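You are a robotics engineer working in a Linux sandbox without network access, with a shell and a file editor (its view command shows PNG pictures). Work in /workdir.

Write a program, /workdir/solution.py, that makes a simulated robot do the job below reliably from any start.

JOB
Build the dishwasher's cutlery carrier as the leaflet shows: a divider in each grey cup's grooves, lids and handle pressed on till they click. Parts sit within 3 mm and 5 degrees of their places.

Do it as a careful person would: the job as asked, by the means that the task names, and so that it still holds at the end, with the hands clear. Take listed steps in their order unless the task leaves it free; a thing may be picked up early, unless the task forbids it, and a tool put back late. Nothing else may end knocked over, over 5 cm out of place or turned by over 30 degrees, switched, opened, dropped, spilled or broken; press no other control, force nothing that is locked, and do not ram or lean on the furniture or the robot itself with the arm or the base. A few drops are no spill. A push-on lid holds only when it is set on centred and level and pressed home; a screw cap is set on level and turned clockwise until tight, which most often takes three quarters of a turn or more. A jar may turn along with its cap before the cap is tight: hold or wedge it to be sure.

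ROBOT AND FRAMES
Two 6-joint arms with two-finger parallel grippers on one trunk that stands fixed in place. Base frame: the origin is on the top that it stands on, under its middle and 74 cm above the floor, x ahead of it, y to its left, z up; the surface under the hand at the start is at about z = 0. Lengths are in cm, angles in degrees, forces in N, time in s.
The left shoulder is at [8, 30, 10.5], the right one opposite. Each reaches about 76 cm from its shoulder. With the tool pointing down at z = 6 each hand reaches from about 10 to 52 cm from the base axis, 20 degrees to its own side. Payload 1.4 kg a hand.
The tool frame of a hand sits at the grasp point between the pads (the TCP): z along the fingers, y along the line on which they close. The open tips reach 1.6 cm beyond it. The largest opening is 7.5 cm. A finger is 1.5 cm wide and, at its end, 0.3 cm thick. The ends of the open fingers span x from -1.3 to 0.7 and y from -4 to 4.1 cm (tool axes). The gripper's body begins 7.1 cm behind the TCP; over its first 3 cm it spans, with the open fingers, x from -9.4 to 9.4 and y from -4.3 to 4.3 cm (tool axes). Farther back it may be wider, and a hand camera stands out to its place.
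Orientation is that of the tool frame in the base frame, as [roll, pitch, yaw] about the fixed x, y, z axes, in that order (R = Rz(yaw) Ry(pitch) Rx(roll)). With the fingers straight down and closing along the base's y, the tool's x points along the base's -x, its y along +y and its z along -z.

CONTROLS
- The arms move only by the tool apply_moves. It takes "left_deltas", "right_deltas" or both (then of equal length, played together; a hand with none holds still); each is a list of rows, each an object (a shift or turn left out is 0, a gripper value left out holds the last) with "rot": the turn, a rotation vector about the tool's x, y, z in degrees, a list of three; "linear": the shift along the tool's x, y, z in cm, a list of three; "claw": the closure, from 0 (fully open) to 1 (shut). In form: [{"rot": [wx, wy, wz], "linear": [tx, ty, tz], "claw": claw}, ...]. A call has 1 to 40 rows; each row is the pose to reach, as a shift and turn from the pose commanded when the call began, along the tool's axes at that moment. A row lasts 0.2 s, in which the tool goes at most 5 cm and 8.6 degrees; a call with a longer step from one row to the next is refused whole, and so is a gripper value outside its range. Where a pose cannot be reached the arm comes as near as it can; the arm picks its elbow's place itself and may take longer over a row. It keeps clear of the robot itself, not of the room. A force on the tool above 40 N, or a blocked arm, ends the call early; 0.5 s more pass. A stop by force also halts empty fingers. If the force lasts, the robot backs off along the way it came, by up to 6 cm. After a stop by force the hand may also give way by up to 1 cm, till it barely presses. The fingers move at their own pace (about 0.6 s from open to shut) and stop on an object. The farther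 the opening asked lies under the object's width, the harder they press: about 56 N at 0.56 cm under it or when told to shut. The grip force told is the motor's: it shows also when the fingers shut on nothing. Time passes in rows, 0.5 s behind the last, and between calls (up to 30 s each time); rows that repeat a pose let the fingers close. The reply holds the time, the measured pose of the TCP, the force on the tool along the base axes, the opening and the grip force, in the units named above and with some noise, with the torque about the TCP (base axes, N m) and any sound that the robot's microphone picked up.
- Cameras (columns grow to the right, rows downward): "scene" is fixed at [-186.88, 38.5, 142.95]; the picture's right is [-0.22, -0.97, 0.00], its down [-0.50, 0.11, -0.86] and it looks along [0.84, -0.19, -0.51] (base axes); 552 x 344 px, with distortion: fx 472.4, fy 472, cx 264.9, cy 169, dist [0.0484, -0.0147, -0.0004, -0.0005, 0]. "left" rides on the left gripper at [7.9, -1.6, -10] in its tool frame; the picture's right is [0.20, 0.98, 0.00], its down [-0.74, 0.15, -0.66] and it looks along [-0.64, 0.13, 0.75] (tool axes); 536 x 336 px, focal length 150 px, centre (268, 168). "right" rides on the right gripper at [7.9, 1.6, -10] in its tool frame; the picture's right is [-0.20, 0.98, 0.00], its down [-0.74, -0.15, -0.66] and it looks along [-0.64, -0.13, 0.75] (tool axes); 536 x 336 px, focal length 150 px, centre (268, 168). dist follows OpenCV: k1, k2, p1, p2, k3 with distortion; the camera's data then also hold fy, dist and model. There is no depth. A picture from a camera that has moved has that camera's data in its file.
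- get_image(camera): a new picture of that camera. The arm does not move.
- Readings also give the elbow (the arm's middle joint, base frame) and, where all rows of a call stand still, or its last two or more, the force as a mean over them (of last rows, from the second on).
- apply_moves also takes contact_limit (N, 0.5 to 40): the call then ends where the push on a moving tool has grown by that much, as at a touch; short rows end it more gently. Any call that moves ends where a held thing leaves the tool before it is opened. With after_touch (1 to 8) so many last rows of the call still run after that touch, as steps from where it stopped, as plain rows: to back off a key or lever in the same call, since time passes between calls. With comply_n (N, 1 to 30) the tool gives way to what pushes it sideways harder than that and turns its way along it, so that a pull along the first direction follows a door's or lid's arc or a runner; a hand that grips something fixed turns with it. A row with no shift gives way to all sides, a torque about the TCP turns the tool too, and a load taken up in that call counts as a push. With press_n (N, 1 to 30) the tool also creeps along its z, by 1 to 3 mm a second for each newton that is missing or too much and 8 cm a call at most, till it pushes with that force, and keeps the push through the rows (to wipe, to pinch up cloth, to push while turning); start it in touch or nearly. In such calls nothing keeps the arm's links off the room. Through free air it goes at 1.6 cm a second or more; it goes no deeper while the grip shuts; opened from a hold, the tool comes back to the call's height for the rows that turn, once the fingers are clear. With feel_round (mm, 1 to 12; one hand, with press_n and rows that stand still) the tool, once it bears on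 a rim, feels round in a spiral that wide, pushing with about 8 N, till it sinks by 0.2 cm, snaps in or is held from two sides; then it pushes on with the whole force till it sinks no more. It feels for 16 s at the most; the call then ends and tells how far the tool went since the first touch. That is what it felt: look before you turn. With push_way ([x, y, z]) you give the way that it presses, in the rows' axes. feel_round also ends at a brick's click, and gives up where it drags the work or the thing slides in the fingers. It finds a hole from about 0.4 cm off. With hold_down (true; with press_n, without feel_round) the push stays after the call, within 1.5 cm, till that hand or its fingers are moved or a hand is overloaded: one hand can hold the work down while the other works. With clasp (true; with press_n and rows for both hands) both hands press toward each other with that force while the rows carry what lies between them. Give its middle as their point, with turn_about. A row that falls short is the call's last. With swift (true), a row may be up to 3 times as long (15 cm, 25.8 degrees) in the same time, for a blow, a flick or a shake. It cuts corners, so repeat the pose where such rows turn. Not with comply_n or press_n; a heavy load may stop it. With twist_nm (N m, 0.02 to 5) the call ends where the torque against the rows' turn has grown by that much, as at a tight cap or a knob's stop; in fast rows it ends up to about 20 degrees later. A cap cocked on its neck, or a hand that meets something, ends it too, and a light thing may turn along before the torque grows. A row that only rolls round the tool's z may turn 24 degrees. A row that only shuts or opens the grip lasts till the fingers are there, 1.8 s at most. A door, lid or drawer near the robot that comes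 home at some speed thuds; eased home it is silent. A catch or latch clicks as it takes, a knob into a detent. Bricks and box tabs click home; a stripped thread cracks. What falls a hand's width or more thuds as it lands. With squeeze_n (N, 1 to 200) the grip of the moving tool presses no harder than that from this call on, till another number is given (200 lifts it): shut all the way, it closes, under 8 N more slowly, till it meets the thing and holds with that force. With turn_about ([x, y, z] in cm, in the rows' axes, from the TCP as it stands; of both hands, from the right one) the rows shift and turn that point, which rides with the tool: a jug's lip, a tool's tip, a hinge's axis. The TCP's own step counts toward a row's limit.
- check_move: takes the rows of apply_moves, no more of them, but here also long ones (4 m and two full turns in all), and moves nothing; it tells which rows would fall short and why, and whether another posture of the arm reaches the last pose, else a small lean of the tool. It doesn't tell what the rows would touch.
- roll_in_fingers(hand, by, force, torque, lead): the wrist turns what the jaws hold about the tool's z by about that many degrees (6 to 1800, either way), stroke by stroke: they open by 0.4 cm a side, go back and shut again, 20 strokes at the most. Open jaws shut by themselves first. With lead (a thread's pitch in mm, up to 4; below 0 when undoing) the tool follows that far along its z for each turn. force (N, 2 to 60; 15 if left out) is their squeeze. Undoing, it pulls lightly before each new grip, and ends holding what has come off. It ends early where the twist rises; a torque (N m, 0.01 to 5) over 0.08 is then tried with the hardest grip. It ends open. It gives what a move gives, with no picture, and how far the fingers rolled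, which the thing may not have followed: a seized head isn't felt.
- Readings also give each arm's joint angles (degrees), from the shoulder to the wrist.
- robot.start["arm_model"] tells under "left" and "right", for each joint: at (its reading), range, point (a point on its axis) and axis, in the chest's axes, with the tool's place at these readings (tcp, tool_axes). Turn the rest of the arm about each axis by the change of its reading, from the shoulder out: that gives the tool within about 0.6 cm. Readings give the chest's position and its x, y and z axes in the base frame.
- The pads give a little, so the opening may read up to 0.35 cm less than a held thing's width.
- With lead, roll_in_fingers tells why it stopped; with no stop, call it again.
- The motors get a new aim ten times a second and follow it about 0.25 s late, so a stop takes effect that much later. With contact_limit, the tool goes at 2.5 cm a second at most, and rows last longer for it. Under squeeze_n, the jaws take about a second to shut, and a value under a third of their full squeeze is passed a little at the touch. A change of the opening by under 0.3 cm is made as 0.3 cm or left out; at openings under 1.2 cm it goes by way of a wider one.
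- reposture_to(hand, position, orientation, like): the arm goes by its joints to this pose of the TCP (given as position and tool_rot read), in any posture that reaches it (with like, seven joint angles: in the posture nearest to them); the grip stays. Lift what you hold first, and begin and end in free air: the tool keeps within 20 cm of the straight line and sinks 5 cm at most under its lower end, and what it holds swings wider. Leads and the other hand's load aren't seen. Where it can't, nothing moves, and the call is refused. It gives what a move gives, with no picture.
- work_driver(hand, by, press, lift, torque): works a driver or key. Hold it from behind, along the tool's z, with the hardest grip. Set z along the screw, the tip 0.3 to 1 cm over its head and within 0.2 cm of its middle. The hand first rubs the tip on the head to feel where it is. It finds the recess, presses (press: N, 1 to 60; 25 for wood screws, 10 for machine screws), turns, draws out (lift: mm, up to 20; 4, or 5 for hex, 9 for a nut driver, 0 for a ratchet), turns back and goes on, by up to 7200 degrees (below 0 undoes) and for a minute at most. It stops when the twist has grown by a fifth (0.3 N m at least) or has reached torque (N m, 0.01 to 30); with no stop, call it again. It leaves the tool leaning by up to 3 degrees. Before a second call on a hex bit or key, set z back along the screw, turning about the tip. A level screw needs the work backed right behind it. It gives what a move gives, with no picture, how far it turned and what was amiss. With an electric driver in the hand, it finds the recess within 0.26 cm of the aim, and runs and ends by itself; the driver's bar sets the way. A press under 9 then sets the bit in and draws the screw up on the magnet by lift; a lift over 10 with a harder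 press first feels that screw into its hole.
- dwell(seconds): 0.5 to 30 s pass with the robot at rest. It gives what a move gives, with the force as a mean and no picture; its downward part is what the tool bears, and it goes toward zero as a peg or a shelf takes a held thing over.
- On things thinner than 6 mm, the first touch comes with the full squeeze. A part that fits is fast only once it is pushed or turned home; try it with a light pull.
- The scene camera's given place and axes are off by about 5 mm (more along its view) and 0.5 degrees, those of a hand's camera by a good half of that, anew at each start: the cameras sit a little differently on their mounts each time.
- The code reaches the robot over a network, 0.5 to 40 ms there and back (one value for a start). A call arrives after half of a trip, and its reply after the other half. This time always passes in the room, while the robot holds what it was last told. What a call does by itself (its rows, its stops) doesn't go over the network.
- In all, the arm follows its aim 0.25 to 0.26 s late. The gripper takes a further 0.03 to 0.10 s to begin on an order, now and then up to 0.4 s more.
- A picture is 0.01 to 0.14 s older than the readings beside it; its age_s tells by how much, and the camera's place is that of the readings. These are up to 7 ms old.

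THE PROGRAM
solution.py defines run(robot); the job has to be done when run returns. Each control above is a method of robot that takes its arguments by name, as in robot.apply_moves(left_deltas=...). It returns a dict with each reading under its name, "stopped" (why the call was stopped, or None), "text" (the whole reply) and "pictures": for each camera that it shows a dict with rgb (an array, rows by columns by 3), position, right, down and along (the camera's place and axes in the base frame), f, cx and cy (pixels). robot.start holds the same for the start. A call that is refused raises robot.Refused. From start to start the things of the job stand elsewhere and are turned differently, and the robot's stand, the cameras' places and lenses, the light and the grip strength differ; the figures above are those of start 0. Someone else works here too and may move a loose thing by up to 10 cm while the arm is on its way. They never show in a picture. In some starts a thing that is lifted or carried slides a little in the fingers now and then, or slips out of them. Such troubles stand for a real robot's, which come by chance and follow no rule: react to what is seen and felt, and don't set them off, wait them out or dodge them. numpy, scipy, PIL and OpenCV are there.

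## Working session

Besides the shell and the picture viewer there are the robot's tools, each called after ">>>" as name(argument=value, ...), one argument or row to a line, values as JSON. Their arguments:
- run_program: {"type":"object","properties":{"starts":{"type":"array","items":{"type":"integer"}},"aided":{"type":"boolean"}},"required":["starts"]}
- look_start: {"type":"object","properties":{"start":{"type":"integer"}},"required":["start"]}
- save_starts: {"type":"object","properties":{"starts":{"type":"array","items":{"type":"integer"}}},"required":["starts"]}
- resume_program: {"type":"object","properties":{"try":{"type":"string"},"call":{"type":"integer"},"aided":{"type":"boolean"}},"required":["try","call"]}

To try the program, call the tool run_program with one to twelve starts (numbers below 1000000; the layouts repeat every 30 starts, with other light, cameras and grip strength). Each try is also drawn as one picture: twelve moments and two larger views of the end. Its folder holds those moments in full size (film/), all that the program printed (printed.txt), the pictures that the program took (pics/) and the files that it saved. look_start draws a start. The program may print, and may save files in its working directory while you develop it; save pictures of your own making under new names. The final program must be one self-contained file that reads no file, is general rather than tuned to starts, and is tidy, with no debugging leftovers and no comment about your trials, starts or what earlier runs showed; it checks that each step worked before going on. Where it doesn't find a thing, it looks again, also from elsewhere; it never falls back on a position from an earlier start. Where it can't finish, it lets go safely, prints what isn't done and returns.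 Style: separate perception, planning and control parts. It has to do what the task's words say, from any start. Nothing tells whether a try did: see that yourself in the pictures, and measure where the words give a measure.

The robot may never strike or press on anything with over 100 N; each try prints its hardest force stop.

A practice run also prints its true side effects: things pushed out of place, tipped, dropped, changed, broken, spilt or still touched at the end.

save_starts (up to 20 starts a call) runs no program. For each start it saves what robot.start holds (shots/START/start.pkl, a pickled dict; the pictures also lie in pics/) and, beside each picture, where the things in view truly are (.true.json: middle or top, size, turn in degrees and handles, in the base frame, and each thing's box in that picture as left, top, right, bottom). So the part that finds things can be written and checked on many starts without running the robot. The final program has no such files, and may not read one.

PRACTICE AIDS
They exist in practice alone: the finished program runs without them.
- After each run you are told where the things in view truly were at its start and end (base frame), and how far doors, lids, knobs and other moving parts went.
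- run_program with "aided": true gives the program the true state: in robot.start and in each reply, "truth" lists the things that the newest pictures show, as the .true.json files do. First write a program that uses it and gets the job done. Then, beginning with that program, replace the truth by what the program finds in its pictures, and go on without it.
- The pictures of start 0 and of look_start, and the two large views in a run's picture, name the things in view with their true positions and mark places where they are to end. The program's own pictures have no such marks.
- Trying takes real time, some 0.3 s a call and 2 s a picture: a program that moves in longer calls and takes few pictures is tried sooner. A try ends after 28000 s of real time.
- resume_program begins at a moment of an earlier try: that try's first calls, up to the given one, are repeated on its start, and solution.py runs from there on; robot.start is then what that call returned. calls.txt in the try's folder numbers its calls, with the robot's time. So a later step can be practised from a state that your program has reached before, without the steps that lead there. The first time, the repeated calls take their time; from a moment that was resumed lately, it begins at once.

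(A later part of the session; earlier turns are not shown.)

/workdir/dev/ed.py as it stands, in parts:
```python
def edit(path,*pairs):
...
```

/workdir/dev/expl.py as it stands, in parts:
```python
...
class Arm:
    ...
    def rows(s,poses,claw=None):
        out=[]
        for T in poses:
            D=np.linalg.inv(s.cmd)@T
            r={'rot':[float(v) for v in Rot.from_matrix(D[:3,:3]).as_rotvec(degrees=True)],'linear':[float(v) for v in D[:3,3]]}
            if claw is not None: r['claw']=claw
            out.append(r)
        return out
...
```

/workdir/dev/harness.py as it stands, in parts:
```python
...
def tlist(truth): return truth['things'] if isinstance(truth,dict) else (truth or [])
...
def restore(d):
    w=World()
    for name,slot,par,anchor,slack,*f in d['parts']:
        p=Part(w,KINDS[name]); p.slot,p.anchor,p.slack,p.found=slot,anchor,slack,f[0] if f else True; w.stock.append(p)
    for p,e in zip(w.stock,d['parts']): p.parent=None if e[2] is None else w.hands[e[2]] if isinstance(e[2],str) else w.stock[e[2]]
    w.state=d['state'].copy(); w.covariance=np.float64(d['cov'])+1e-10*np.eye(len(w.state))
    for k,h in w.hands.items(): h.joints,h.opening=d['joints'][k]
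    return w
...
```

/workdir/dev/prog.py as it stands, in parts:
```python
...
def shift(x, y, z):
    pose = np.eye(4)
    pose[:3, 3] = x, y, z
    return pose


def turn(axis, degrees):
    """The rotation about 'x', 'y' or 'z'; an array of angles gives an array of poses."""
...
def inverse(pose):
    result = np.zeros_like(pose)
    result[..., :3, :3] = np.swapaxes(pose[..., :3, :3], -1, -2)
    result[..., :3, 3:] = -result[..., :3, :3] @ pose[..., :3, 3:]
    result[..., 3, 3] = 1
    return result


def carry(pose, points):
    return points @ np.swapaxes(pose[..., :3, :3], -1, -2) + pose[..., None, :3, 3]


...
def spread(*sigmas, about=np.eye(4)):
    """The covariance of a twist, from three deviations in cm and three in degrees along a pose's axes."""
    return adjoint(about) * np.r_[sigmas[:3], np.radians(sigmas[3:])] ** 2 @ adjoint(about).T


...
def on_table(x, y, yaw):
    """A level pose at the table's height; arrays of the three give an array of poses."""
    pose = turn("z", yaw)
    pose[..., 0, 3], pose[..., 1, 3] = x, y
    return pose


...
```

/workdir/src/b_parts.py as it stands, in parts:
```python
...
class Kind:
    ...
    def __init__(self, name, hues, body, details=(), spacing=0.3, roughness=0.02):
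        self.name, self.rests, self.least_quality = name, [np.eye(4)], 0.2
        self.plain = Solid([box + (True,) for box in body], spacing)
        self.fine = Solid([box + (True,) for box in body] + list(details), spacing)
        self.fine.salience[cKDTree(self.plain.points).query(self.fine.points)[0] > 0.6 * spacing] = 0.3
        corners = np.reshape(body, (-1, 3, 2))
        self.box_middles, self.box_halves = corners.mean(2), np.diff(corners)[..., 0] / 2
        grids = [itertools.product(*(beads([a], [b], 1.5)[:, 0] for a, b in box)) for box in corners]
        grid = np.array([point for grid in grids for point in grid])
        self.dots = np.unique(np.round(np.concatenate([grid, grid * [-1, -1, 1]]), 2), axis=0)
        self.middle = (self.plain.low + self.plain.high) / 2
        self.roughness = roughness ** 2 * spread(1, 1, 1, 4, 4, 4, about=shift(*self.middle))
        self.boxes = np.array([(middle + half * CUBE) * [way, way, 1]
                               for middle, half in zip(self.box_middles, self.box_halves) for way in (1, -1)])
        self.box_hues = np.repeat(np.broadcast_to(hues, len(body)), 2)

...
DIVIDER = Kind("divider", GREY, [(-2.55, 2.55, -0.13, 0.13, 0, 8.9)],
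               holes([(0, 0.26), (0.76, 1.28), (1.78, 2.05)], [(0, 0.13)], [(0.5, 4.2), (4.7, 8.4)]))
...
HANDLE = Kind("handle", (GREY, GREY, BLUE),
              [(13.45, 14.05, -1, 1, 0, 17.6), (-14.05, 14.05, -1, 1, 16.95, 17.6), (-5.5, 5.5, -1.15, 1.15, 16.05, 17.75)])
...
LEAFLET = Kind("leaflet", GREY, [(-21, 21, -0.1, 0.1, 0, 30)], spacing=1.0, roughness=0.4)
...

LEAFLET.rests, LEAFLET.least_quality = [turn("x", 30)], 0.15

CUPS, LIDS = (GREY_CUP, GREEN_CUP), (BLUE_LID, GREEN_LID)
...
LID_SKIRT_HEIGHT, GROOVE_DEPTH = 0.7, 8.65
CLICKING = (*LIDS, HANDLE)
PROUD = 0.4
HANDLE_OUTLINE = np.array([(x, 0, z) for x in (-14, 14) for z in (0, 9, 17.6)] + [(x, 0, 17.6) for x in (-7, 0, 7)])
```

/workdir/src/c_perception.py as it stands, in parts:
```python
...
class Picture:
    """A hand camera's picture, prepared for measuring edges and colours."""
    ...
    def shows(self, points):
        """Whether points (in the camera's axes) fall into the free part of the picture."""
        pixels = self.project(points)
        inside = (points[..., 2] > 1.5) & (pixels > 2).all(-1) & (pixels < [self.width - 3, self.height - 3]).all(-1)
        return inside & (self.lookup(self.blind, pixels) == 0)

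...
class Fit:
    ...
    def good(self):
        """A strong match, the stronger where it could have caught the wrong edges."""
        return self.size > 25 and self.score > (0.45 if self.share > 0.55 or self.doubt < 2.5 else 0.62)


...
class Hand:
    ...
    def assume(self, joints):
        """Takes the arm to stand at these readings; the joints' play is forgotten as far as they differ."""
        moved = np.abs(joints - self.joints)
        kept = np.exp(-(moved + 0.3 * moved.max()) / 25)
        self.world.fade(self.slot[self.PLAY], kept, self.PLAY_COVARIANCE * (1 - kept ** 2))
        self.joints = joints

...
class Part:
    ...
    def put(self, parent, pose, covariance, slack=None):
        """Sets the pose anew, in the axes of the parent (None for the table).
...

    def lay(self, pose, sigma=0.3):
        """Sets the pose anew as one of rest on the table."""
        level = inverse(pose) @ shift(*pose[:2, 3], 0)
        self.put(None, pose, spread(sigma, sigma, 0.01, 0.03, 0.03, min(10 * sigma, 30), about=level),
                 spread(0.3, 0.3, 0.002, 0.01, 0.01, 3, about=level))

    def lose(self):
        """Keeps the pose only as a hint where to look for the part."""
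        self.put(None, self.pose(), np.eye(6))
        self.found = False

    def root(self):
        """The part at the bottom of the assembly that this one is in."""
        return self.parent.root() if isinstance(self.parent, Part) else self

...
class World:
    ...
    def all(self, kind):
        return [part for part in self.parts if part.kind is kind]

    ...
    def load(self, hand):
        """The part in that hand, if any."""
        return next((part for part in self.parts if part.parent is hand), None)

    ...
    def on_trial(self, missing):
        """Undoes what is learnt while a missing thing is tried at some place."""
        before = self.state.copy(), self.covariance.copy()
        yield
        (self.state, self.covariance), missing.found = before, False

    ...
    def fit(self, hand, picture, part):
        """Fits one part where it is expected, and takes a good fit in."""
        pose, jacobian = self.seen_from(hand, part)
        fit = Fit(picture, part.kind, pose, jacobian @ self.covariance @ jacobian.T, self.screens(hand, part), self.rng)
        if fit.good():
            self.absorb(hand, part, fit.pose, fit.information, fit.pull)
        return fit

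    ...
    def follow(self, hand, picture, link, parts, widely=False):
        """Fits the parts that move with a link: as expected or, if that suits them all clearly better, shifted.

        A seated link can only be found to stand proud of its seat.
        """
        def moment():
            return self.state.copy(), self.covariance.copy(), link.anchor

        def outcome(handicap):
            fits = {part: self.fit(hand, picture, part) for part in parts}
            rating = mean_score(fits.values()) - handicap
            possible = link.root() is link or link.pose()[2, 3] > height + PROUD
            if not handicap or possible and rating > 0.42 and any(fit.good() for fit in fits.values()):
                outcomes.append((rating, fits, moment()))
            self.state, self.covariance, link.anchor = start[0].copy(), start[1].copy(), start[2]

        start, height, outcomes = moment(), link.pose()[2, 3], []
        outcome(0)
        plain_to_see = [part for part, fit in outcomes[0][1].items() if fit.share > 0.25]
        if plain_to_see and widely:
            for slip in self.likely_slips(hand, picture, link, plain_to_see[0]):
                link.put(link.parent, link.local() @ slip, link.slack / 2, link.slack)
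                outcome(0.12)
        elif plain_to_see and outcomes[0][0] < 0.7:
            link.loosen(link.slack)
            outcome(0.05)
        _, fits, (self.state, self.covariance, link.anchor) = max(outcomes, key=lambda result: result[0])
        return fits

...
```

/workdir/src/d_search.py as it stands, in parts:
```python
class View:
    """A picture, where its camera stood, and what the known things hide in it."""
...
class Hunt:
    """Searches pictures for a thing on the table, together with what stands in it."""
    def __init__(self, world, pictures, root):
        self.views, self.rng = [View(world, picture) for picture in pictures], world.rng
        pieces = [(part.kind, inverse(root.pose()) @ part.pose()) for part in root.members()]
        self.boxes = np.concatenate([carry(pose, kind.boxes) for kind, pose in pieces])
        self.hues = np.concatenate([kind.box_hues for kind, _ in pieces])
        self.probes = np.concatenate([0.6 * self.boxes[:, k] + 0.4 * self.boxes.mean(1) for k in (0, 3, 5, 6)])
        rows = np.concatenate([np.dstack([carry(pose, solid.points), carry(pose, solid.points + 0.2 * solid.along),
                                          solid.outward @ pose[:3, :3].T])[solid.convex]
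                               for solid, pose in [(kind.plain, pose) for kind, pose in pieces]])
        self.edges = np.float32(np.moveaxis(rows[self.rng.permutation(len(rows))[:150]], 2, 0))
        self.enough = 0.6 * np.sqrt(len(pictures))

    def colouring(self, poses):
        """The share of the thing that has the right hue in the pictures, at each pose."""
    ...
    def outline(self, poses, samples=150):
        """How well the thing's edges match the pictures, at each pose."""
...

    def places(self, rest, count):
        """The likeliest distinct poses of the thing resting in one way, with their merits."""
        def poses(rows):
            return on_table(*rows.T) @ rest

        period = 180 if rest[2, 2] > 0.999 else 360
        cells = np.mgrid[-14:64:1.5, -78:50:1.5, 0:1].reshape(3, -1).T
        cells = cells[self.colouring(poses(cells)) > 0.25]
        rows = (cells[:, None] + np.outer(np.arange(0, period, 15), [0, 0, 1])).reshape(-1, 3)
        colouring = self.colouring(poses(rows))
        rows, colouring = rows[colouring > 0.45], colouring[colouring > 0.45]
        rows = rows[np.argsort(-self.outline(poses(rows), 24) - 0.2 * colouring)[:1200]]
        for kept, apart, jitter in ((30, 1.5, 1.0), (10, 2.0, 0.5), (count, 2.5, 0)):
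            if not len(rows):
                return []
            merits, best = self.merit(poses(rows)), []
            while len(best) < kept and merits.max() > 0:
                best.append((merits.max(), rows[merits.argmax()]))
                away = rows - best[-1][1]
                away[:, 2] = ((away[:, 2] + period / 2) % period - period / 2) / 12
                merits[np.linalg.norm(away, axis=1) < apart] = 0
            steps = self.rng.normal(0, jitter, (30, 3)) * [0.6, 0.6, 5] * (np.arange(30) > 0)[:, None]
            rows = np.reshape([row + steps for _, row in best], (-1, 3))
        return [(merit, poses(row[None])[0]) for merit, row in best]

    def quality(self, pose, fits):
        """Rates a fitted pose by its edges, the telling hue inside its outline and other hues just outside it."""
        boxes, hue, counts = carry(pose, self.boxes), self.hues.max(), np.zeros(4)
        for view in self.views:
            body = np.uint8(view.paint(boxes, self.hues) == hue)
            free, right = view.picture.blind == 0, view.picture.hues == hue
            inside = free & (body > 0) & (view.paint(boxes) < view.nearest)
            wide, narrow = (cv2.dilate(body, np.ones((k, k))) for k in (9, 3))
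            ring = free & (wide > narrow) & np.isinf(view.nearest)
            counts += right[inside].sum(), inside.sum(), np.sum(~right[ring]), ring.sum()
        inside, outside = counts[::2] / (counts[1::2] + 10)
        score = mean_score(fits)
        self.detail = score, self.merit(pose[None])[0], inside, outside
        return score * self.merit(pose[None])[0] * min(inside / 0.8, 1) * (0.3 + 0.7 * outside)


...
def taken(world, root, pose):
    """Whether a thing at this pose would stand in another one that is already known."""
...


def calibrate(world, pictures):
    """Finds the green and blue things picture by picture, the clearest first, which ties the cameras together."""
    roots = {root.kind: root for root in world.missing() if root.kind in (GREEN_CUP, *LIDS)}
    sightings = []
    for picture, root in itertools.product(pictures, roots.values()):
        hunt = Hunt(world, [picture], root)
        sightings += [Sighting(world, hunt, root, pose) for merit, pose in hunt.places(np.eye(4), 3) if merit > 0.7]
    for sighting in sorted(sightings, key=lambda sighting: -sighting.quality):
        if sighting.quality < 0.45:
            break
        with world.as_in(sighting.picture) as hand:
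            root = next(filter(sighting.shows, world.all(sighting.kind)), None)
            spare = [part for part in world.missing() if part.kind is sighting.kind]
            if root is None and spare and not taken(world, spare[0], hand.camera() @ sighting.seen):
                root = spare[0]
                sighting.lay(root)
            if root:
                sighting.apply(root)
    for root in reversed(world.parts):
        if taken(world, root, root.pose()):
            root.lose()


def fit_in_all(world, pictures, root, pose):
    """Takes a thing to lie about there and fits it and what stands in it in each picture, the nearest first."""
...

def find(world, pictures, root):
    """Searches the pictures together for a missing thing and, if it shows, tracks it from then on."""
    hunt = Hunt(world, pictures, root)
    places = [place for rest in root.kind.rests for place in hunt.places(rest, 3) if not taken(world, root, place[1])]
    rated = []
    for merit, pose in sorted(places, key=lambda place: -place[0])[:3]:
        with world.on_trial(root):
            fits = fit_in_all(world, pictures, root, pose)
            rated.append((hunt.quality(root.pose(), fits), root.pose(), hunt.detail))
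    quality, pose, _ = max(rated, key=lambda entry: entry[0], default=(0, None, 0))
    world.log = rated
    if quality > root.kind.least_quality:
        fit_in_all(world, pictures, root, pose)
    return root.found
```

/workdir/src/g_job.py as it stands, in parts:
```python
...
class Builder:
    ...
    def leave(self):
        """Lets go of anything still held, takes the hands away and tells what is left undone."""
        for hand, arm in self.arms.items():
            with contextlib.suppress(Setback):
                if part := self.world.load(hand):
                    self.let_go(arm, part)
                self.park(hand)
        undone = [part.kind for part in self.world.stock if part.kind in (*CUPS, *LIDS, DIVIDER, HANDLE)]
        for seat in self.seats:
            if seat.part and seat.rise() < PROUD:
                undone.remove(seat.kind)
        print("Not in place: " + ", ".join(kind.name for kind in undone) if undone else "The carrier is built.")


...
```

View /workdir/dev/m.png

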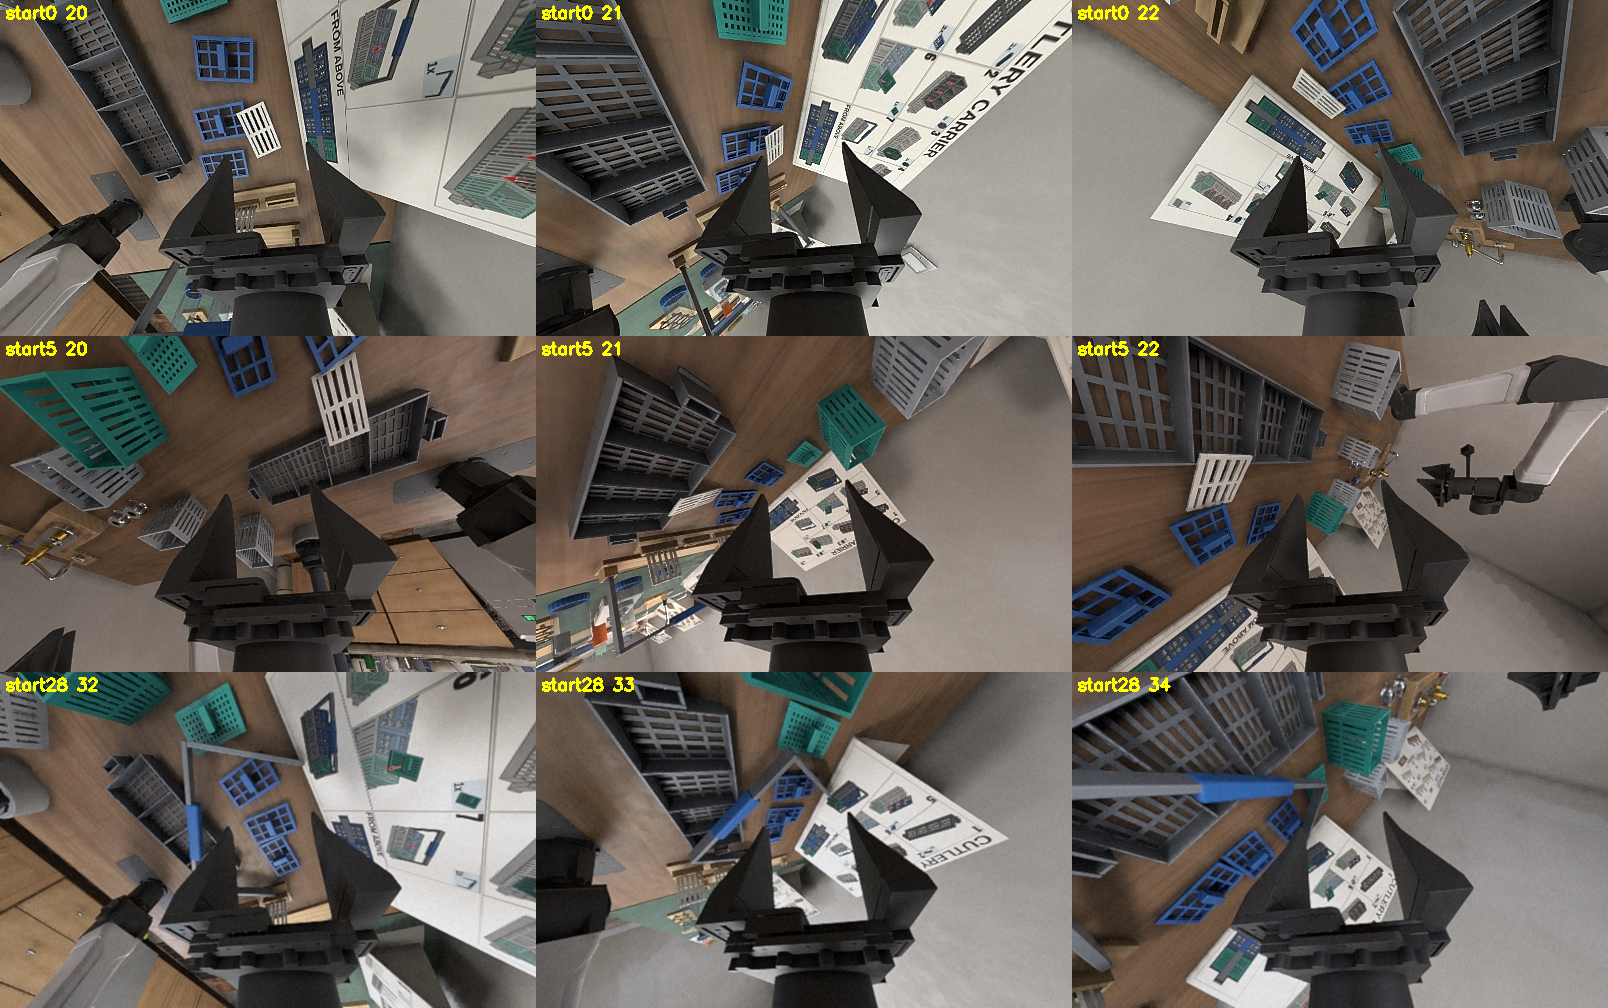

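```bash
cd /workdir/dev && cat > e1.py <<'EOF'
from ed import edit
edit('src/c_perception.py',
('''    def lay(self, pose, sigma=0.3):''','''    def lose(self):'''),
'''    def lay(self, pose, sigma=0.3):
        """Sets the pose anew as one of rest: standing on the table, or lying anyhow."""
        if np.allclose(pose[2], self.kind.rest[2], atol=0.02):
            level = inverse(pose) @ shift(*pose[:2, 3], 0)
            self.put(None, pose, spread(sigma, sigma, 0.01, 0.03, 0.03, min(10 * sigma, 30), about=level),
                     spread(0.3, 0.3, 0.002, 0.01, 0.01, 3, about=level))
        else:
            loose = spread(1, 1, 1, 10, 10, 10, about=shift(*self.kind.middle))
            self.put(None, pose, sigma ** 2 * loose, 0.07 * loose)

''',
'''            if not handicap or possible and rating > 0.42 and any(fit.good() for fit in fits.values()):
''','''            shown = link.parent is hand or any(fit.good() for fit in fits.values())
            if not handicap or possible and shown and rating > 0.42:
''',
'''                outcome(0.12)
''','''                outcome(0.08 if link.parent is hand else 0.12)
''')
edit('src/b_parts.py','self.name, self.rests, self.least_quality = name, [np.eye(4)], 0.2','self.name, self.rest, self.least_quality = name, np.eye(4), 0.2',
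'LEAFLET.rests, LEAFLET.least_quality = [turn("x", 30)], 0.15','LEAFLET.rest, LEAFLET.least_quality = turn("x", 30), 0.15',
'''CLICKING = (*LIDS, HANDLE)
''','''CLICKING, CARRIED = (*LIDS, HANDLE), (*CUPS, *LIDS, DIVIDER, HANDLE)
''')
edit('src/g_job.py','part.kind in (*CUPS, *LIDS, DIVIDER, HANDLE)]','part.kind in CARRIED]')
edit('src/d_search.py',
'''        self.views, self.rng = [View(world, picture) for picture in pictures], world.rng
''','''        self.views, self.rng, self.kind = [View(world, picture) for picture in pictures], world.rng, root.kind
''',
'''    def places(self, rest, count):
        """The likeliest distinct poses of the thing resting in one way, with their merits."""
        def poses(rows):
            return on_table(*rows.T) @ rest

        period = 180 if rest[2, 2] > 0.999 else 360
''','''    def standing(self, count=3):
        """The likeliest distinct poses of the thing standing on the table, with their merits."""
        def poses(rows):
            return on_table(*rows.T) @ self.kind.rest

        period = 360 if self.kind is LEAFLET else 180
''',
'''    def quality(self, pose, fits):''','''    def tumbled(self, near, reach, count=4):
        """The likeliest distinct poses of the thing lying anyhow about a place, bred from random ones."""
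        def jolted(poses, turns, shifts):
            motions = np.zeros_like(poses) + np.eye(4)
            motions[:, :3, :3], motions[:, :3, 3] = turns.as_matrix(), shifts
            poses = poses @ middle @ motions @ inverse(middle)
            poses[:, 2, 3] -= np.minimum(lowest(poses), 0)
            return poses

        def lowest(poses):
            return (poses[:, 2, :3] @ corners.T).min(1) + poses[:, 2, 3]

        def distinct(poses, merits, apart, most):
            marks = np.c_[carry(poses, self.kind.middle[None])[:, 0] / apart, np.abs(poses[:, :3, 1:3]).reshape(-1, 6) * 6 / apart]
            order = np.argsort(-merits)
            return order[np.sort(np.unique(np.int16(np.floor(marks[order])), axis=0, return_index=True)[1])[:most]]

        middle, corners, size = shift(*self.kind.middle), self.boxes.reshape(-1, 3), 80000
        turning = 1.3 / np.linalg.norm(self.kind.middle - self.kind.plain.low)
        poses = jolted(np.tile(inverse(middle), (size, 1, 1)), Rotation.random(size, self.rng), 0)
        poses[:, :2, 3] += near[:2] + self.rng.normal(0, reach, (size, 2))
        poses[:, 2, 3] += 11 * self.rng.uniform(0, 1, size) ** 6 - lowest(poses)
        for kept, children, jitter, samples in ((2500, 10, 1.2, 0), (1200, 15, 0.9, 20), (500, 20, 0.6, 30), (120, 30, 0.45, 50),
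                                                (30, 50, 0.25, 80), (count, 1, 0, 150)):
            merits = 0.4 * self.colouring(poses) + (self.outline(poses, samples) if samples else 0)
            best = distinct(poses, merits, 3.0, kept)
            steps = self.rng.normal(0, jitter, (len(best) * children, 6)) * (np.arange(len(best) * children) % children > 0)[:, None]
            poses = jolted(np.repeat(poses[best], children, 0), Rotation.from_rotvec(turning * steps[:, :3]), steps[:, 3:])
        return list(zip(merits[best], poses))

    def quality(self, pose, fits):''',
'hunt.places(np.eye(4), 3) if merit','hunt.standing() if merit',
('''def find(world, pictures, root):''',None),
'''def find(world, pictures, root, near=None):
    """Searches the pictures together for a missing thing, which may have tumbled near a place, and tracks it if it shows."""
    hunt = Hunt(world, pictures, root)
    places = [(1.0, pose) for _, pose in hunt.standing() if not taken(world, root, pose)]
    if near is not None and root.kind in CARRIED:
        places += [(0.85, pose) for _, pose in hunt.tumbled(near, 3 + 1.5 * len(pictures))]
    rated = []
    for weight, pose in places:
        with world.on_trial(root):
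            fits = fit_in_all(world, pictures, root, pose)
            rated.append((weight * hunt.quality(root.pose(), fits), root.pose(), hunt.detail))
    quality, pose, _ = max(rated, key=lambda entry: entry[0], default=(0, None, 0))
    world.log = rated
    if quality > root.kind.least_quality:
        fit_in_all(world, pictures, root, pose)
    return root.found


''')
EOF
python3 e1.py && python3 build.py && cat > t_drop.py <<'EOF'
from view import *
ims=[];labs=[]
def cases(runs):
    for run in runs:
        P=load(run); L=pickle.load(open(f'/workdir/runs/{run}/log.pkl','rb'))
        for n,d in enumerate(e for e in L if e['kind']=='drop'):
            w=restore(d['world']); pics=[]
            for i in d['pics']:
                e=P[i]; h=w.hands[e['h']]; j,h.opening=e['before']['joints'][e['h']]; h.assume(j); pics.append(Picture(e['pic'],h))
            part=w.stock[d['part']]; known=[carry(p.pose(),p.kind.middle[None])[0] for p in w.all(part.kind)]
            T=[t for t in tlist(d['truth']) if KIND.get(t['name']) is part.kind]
            yield run,n,w,part,pics,T,known
if __name__=='__main__':
  for run,n,w,part,pics,T,known in cases(['016_start'+s for s in sys.argv[1].split(',')]):
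    if len(sys.argv)>2 and part.kind.name not in sys.argv[2].split(','): continue
    T=[t for t in T if all(np.linalg.norm(k-t['centre'])>2.5 for k in known)] or T
    near=np.array(T[-1]['centre'])+np.random.default_rng(n).normal(0,4,3)
    t0=time.process_time(); ok=find(w,pics,part,near); dt=time.process_time()-t0
    def err(pose):
        c=carry(pose,part.kind.middle[None])[0]; t=min(T,key=lambda t:np.linalg.norm(c-t['centre'])); return np.linalg.norm(c-t['centre']),np.degrees(np.arccos(np.clip(pose[2,2],-1,1))),t['tilt']
    print(run[9:],n,part.kind.name,ok,'%.0fs'%dt,'e %.1f tilt %.0f/%d'%err(part.pose()),'|',' '.join('%.2f(%.1f)'%(r[0],err(r[1])[0]) for r in w.log),np.round(max(w.log,key=lambda r:r[0])[2],2),flush=True)
EOF
(python3 t_drop.py 0,5,9 > o1.txt 2>&1 & python3 t_drop.py 12,17,23,26,28 > o2.txt 2>&1; wait); cat o1.txt o2.txt | cut -c1-200
```

```text
0 0 divider True 4s e 0.3 tilt 92/88 | 0.00(18.9) 0.18(13.2) 0.19(13.7) 0.77(0.4) 0.77(0.3) 0.32(19.6) 0.00(12.8) [0.92 1.03 0.99 0.93]
0 1 grey cup True 6s e 0.3 tilt 0/0 | 0.54(0.3) 0.21(28.4) 0.16(29.4) 0.20(27.4) 0.17(27.2) 0.42(0.4) 0.18(26.3) [0.64 0.93 0.99 0.86]
0 2 slotted lid True 4s e 0.4 tilt 0/0 | 0.65(0.5) 0.14(2.1) 0.17(2.1) 0.33(0.6) 0.36(0.5) 0.22(14.3) 0.34(0.6) [0.84 0.85 0.73 1.  ]
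0 3 divider True 4s e 9.9 tilt 93/88 | 0.22(10.7) 0.19(12.4) 0.21(8.9) 0.00(27.5) 0.25(10.5) 0.00(26.1) 0.00(23.0) [0.6  0.8  0.78 0.48]
0 4 handle True 6s e 3.3 tilt 105/90 | 0.01(14.9) 0.00(24.0) 0.00(24.0) 0.13(5.0) 0.23(3.6) 0.23(3.4) 0.12(5.2) [0.51 0.67 0.75 0.79]
5 0 divider True 4s e 17.4 tilt 91/68 | 0.08(29.8) 0.21(28.8) 0.12(22.6) 0.69(17.4) 0.47(18.0) 0.67(18.5) 0.52(23.8) [0.87 0.98 0.83 0.94]
5 1 grey cup False 6s e 6.8 tilt 80/90 | 0.12(2.6) 0.18(2.4) 0.09(43.7) 0.08(6.9) 0.07(6.8) 0.07(13.1) 0.08(6.8) [0.44 0.6  0.88 0.53]
5 2 slotted lid True 4s e 1.3 tilt 0/0 | 0.57(1.3) 0.59(1.3) 0.15(3.8) 0.51(1.3) 0.51(1.3) 0.12(16.2) 0.23(16.2) [0.79 0.84 0.72 1.  ]
5 3 divider True 4s e 1.0 tilt 89/91 | 0.18(9.6) 0.00(19.6) 0.26(21.3) 0.66(1.0) 0.68(1.1) 0.00(38.7) 0.00(41.6) [0.91 1.04 0.96 0.77]
5 4 handle True 6s e 1.3 tilt 0/7 | 0.03(20.0) 0.03(18.2) 0.15(1.9) 0.24(1.3) 0.09(23.3) 0.12(22.7) [0.61 0.78 0.77 0.46]
9 0 divider True 4s e 17.9 tilt 66/77 | 0.11(25.0) 0.73(17.9) 0.71(17.7) 0.71(14.9) 0.65(15.4) [0.87 1.01 0.93 0.96]
9 1 grey cup True 6s e 0.3 tilt 0/0 | 0.72(0.3) 0.26(2.5) 0.08(47.1) 0.27(27.2) 0.62(0.3) 0.30(27.8) 0.62(0.3) [0.8  0.94 0.99 0.94]
9 2 slotted lid True 4s e 0.8 tilt 0/0 | 0.64(0.8) 0.20(2.7) 0.13(2.9) 0.53(0.9) 0.54(0.9) 0.24(18.9) 0.18(18.0) [0.82 0.87 0.72 0.99]
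9 3 divider True 4s e 26.6 tilt 0/82 | 0.20(32.1) 0.26(27.1) 0.32(26.6) 0.00(27.0) 0.00(26.2) 0.00(26.8) 0.00(24.3) [0.57 0.85 0.99 0.5 ]
9 4 handle True 6s e 1.2 tilt 9/0 | 0.08(6.0) 0.08(10.7) 0.12(8.1) 0.20(0.6) 0.24(1.8) 0.04(1.7) 0.06(1.6) [0.49 0.61 0.9  0.95]
12 0 grey cup True 6s e 0.3 tilt 0/0 | 0.63(0.4) 0.53(0.7) 0.11(49.9) 0.52(0.3) 0.43(0.4) 0.29(0.3) 0.48(0.3) [0.82 0.95 1.   0.71]
12 1 slotted lid True 4s e 0.3 tilt 34/32 | 0.00(22.0) 0.49(0.3) 0.53(0.3) 0.53(0.3) 0.54(0.3) [0.78 0.84 0.78 0.98]
17 0 divider True 4s e 26.8 tilt 102/77 | 0.11(39.3) 0.17(19.1) 0.15(17.5) 0.13(25.4) 0.21(26.7) 0.18(26.8) 0.20(27.4) [0.81 0.89 0.86 0.07]
17 1 grey cup True 6s e 0.7 tilt 0/0 | 0.74(0.7) 0.33(1.8) 0.11(37.3) 0.43(0.9) 0.32(0.9) 0.47(0.9) 0.52(0.9) [0.82 0.96 0.96 0.9 ]
17 2 slotted lid True 4s e 0.6 tilt 0/0 | 0.61(0.7) 0.23(54.6) 0.27(55.3) 0.28(15.6) 0.24(16.7) 0.28(15.7) 0.16(1.6) [0.83 0.87 0.68 0.99]
17 3 divider True 4s e 16.8 tilt 121/90 | 0.18(47.2) 0.18(43.2) 0.25(33.8) 0.29(42.2) 0.29(42.0) 0.37(16.8) 0.31(18.6) [0.87 0.99 0.68 0.43]
17 4 handle False 6s e 8.4 tilt 62/6 | 0.12(11.8) 0.13(16.7) 0.00(2.8) 0.18(2.8) 0.09(1.1) 0.05(8.8) 0.11(8.7) [0.4  0.66 0.83 0.72]
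23 0 divider True 4s e 17.9 tilt 71/90 | 0.00(45.1) 0.00(42.1) 0.11(22.7) 0.23(20.4) 0.24(17.9) 0.23(21.0) 0.21(24.6) [0.95 0.95 0.95 0.02]
23 1 grey cup True 6s e 0.4 tilt 91/90 | 0.08(14.9) 0.11(2.5) 0.10(19.8) 0.41(0.4) 0.35(0.4) 0.12(23.7) 0.13(21.7) [0.68 0.89 0.98 0.72]
23 2 slotted lid True 4s e 0.4 tilt 0/0 | 0.52(0.4) 0.15(1.8) 0.17(2.2) 0.36(0.7) 0.46(0.7) 0.40(0.8) 0.39(0.9) [0.66 0.83 0.76 0.99]
23 3 divider True 4s e 28.8 tilt 144/5 | 0.00(28.7) 0.17(28.8) 0.12(36.6) 0.38(28.8) 0.32(26.2) 0.23(28.6) 0.23(28.9) [0.82 1.06 0.9  0.29]
23 4 handle True 6s e 0.5 tilt 93/92 | 0.00(21.3) 0.00(16.3) 0.00(24.2) 0.11(8.1) 0.12(0.9) 0.22(0.5) 0.07(1.2) [0.57 0.58 0.75 0.73]
26 0 grey cup True 6s e 0.8 tilt 0/0 | 0.45(0.9) 0.15(3.1) 0.18(2.7) 0.32(1.1) 0.20(0.6) 0.12(15.2) 0.17(15.5) [0.57 0.92 0.97 0.78]
26 1 slotted lid True 4s e 1.6 tilt 0/0 | 0.53(1.7) 0.24(35.0) 0.14(2.3) 0.45(1.7) 0.18(1.8) 0.18(12.8) 0.00(14.3) [0.66 0.88 0.73 0.99]
28 0 grey cup True 6s e 0.5 tilt 0/0 | 0.61(0.5) 0.10(29.5) 0.21(1.9) 0.20(15.5) 0.17(16.0) 0.21(16.0) 0.18(15.1) [0.7  0.92 0.98 0.9 ]
28 1 slotted lid True 4s e 0.8 tilt 0/12 | 0.39(0.9) 0.28(0.8) 0.18(22.2) 0.19(0.7) 0.19(0.8) [0.61 0.84 0.64 0.92]
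28 2 handle True 6s e 1.0 tilt 85/83 | 0.01(16.6) 0.00(15.3) 0.00(20.0) 0.31(1.2) 0.27(1.4) 0.18(4.2) 0.22(1.7) [0.61 0.84 0.75 0.64]
```

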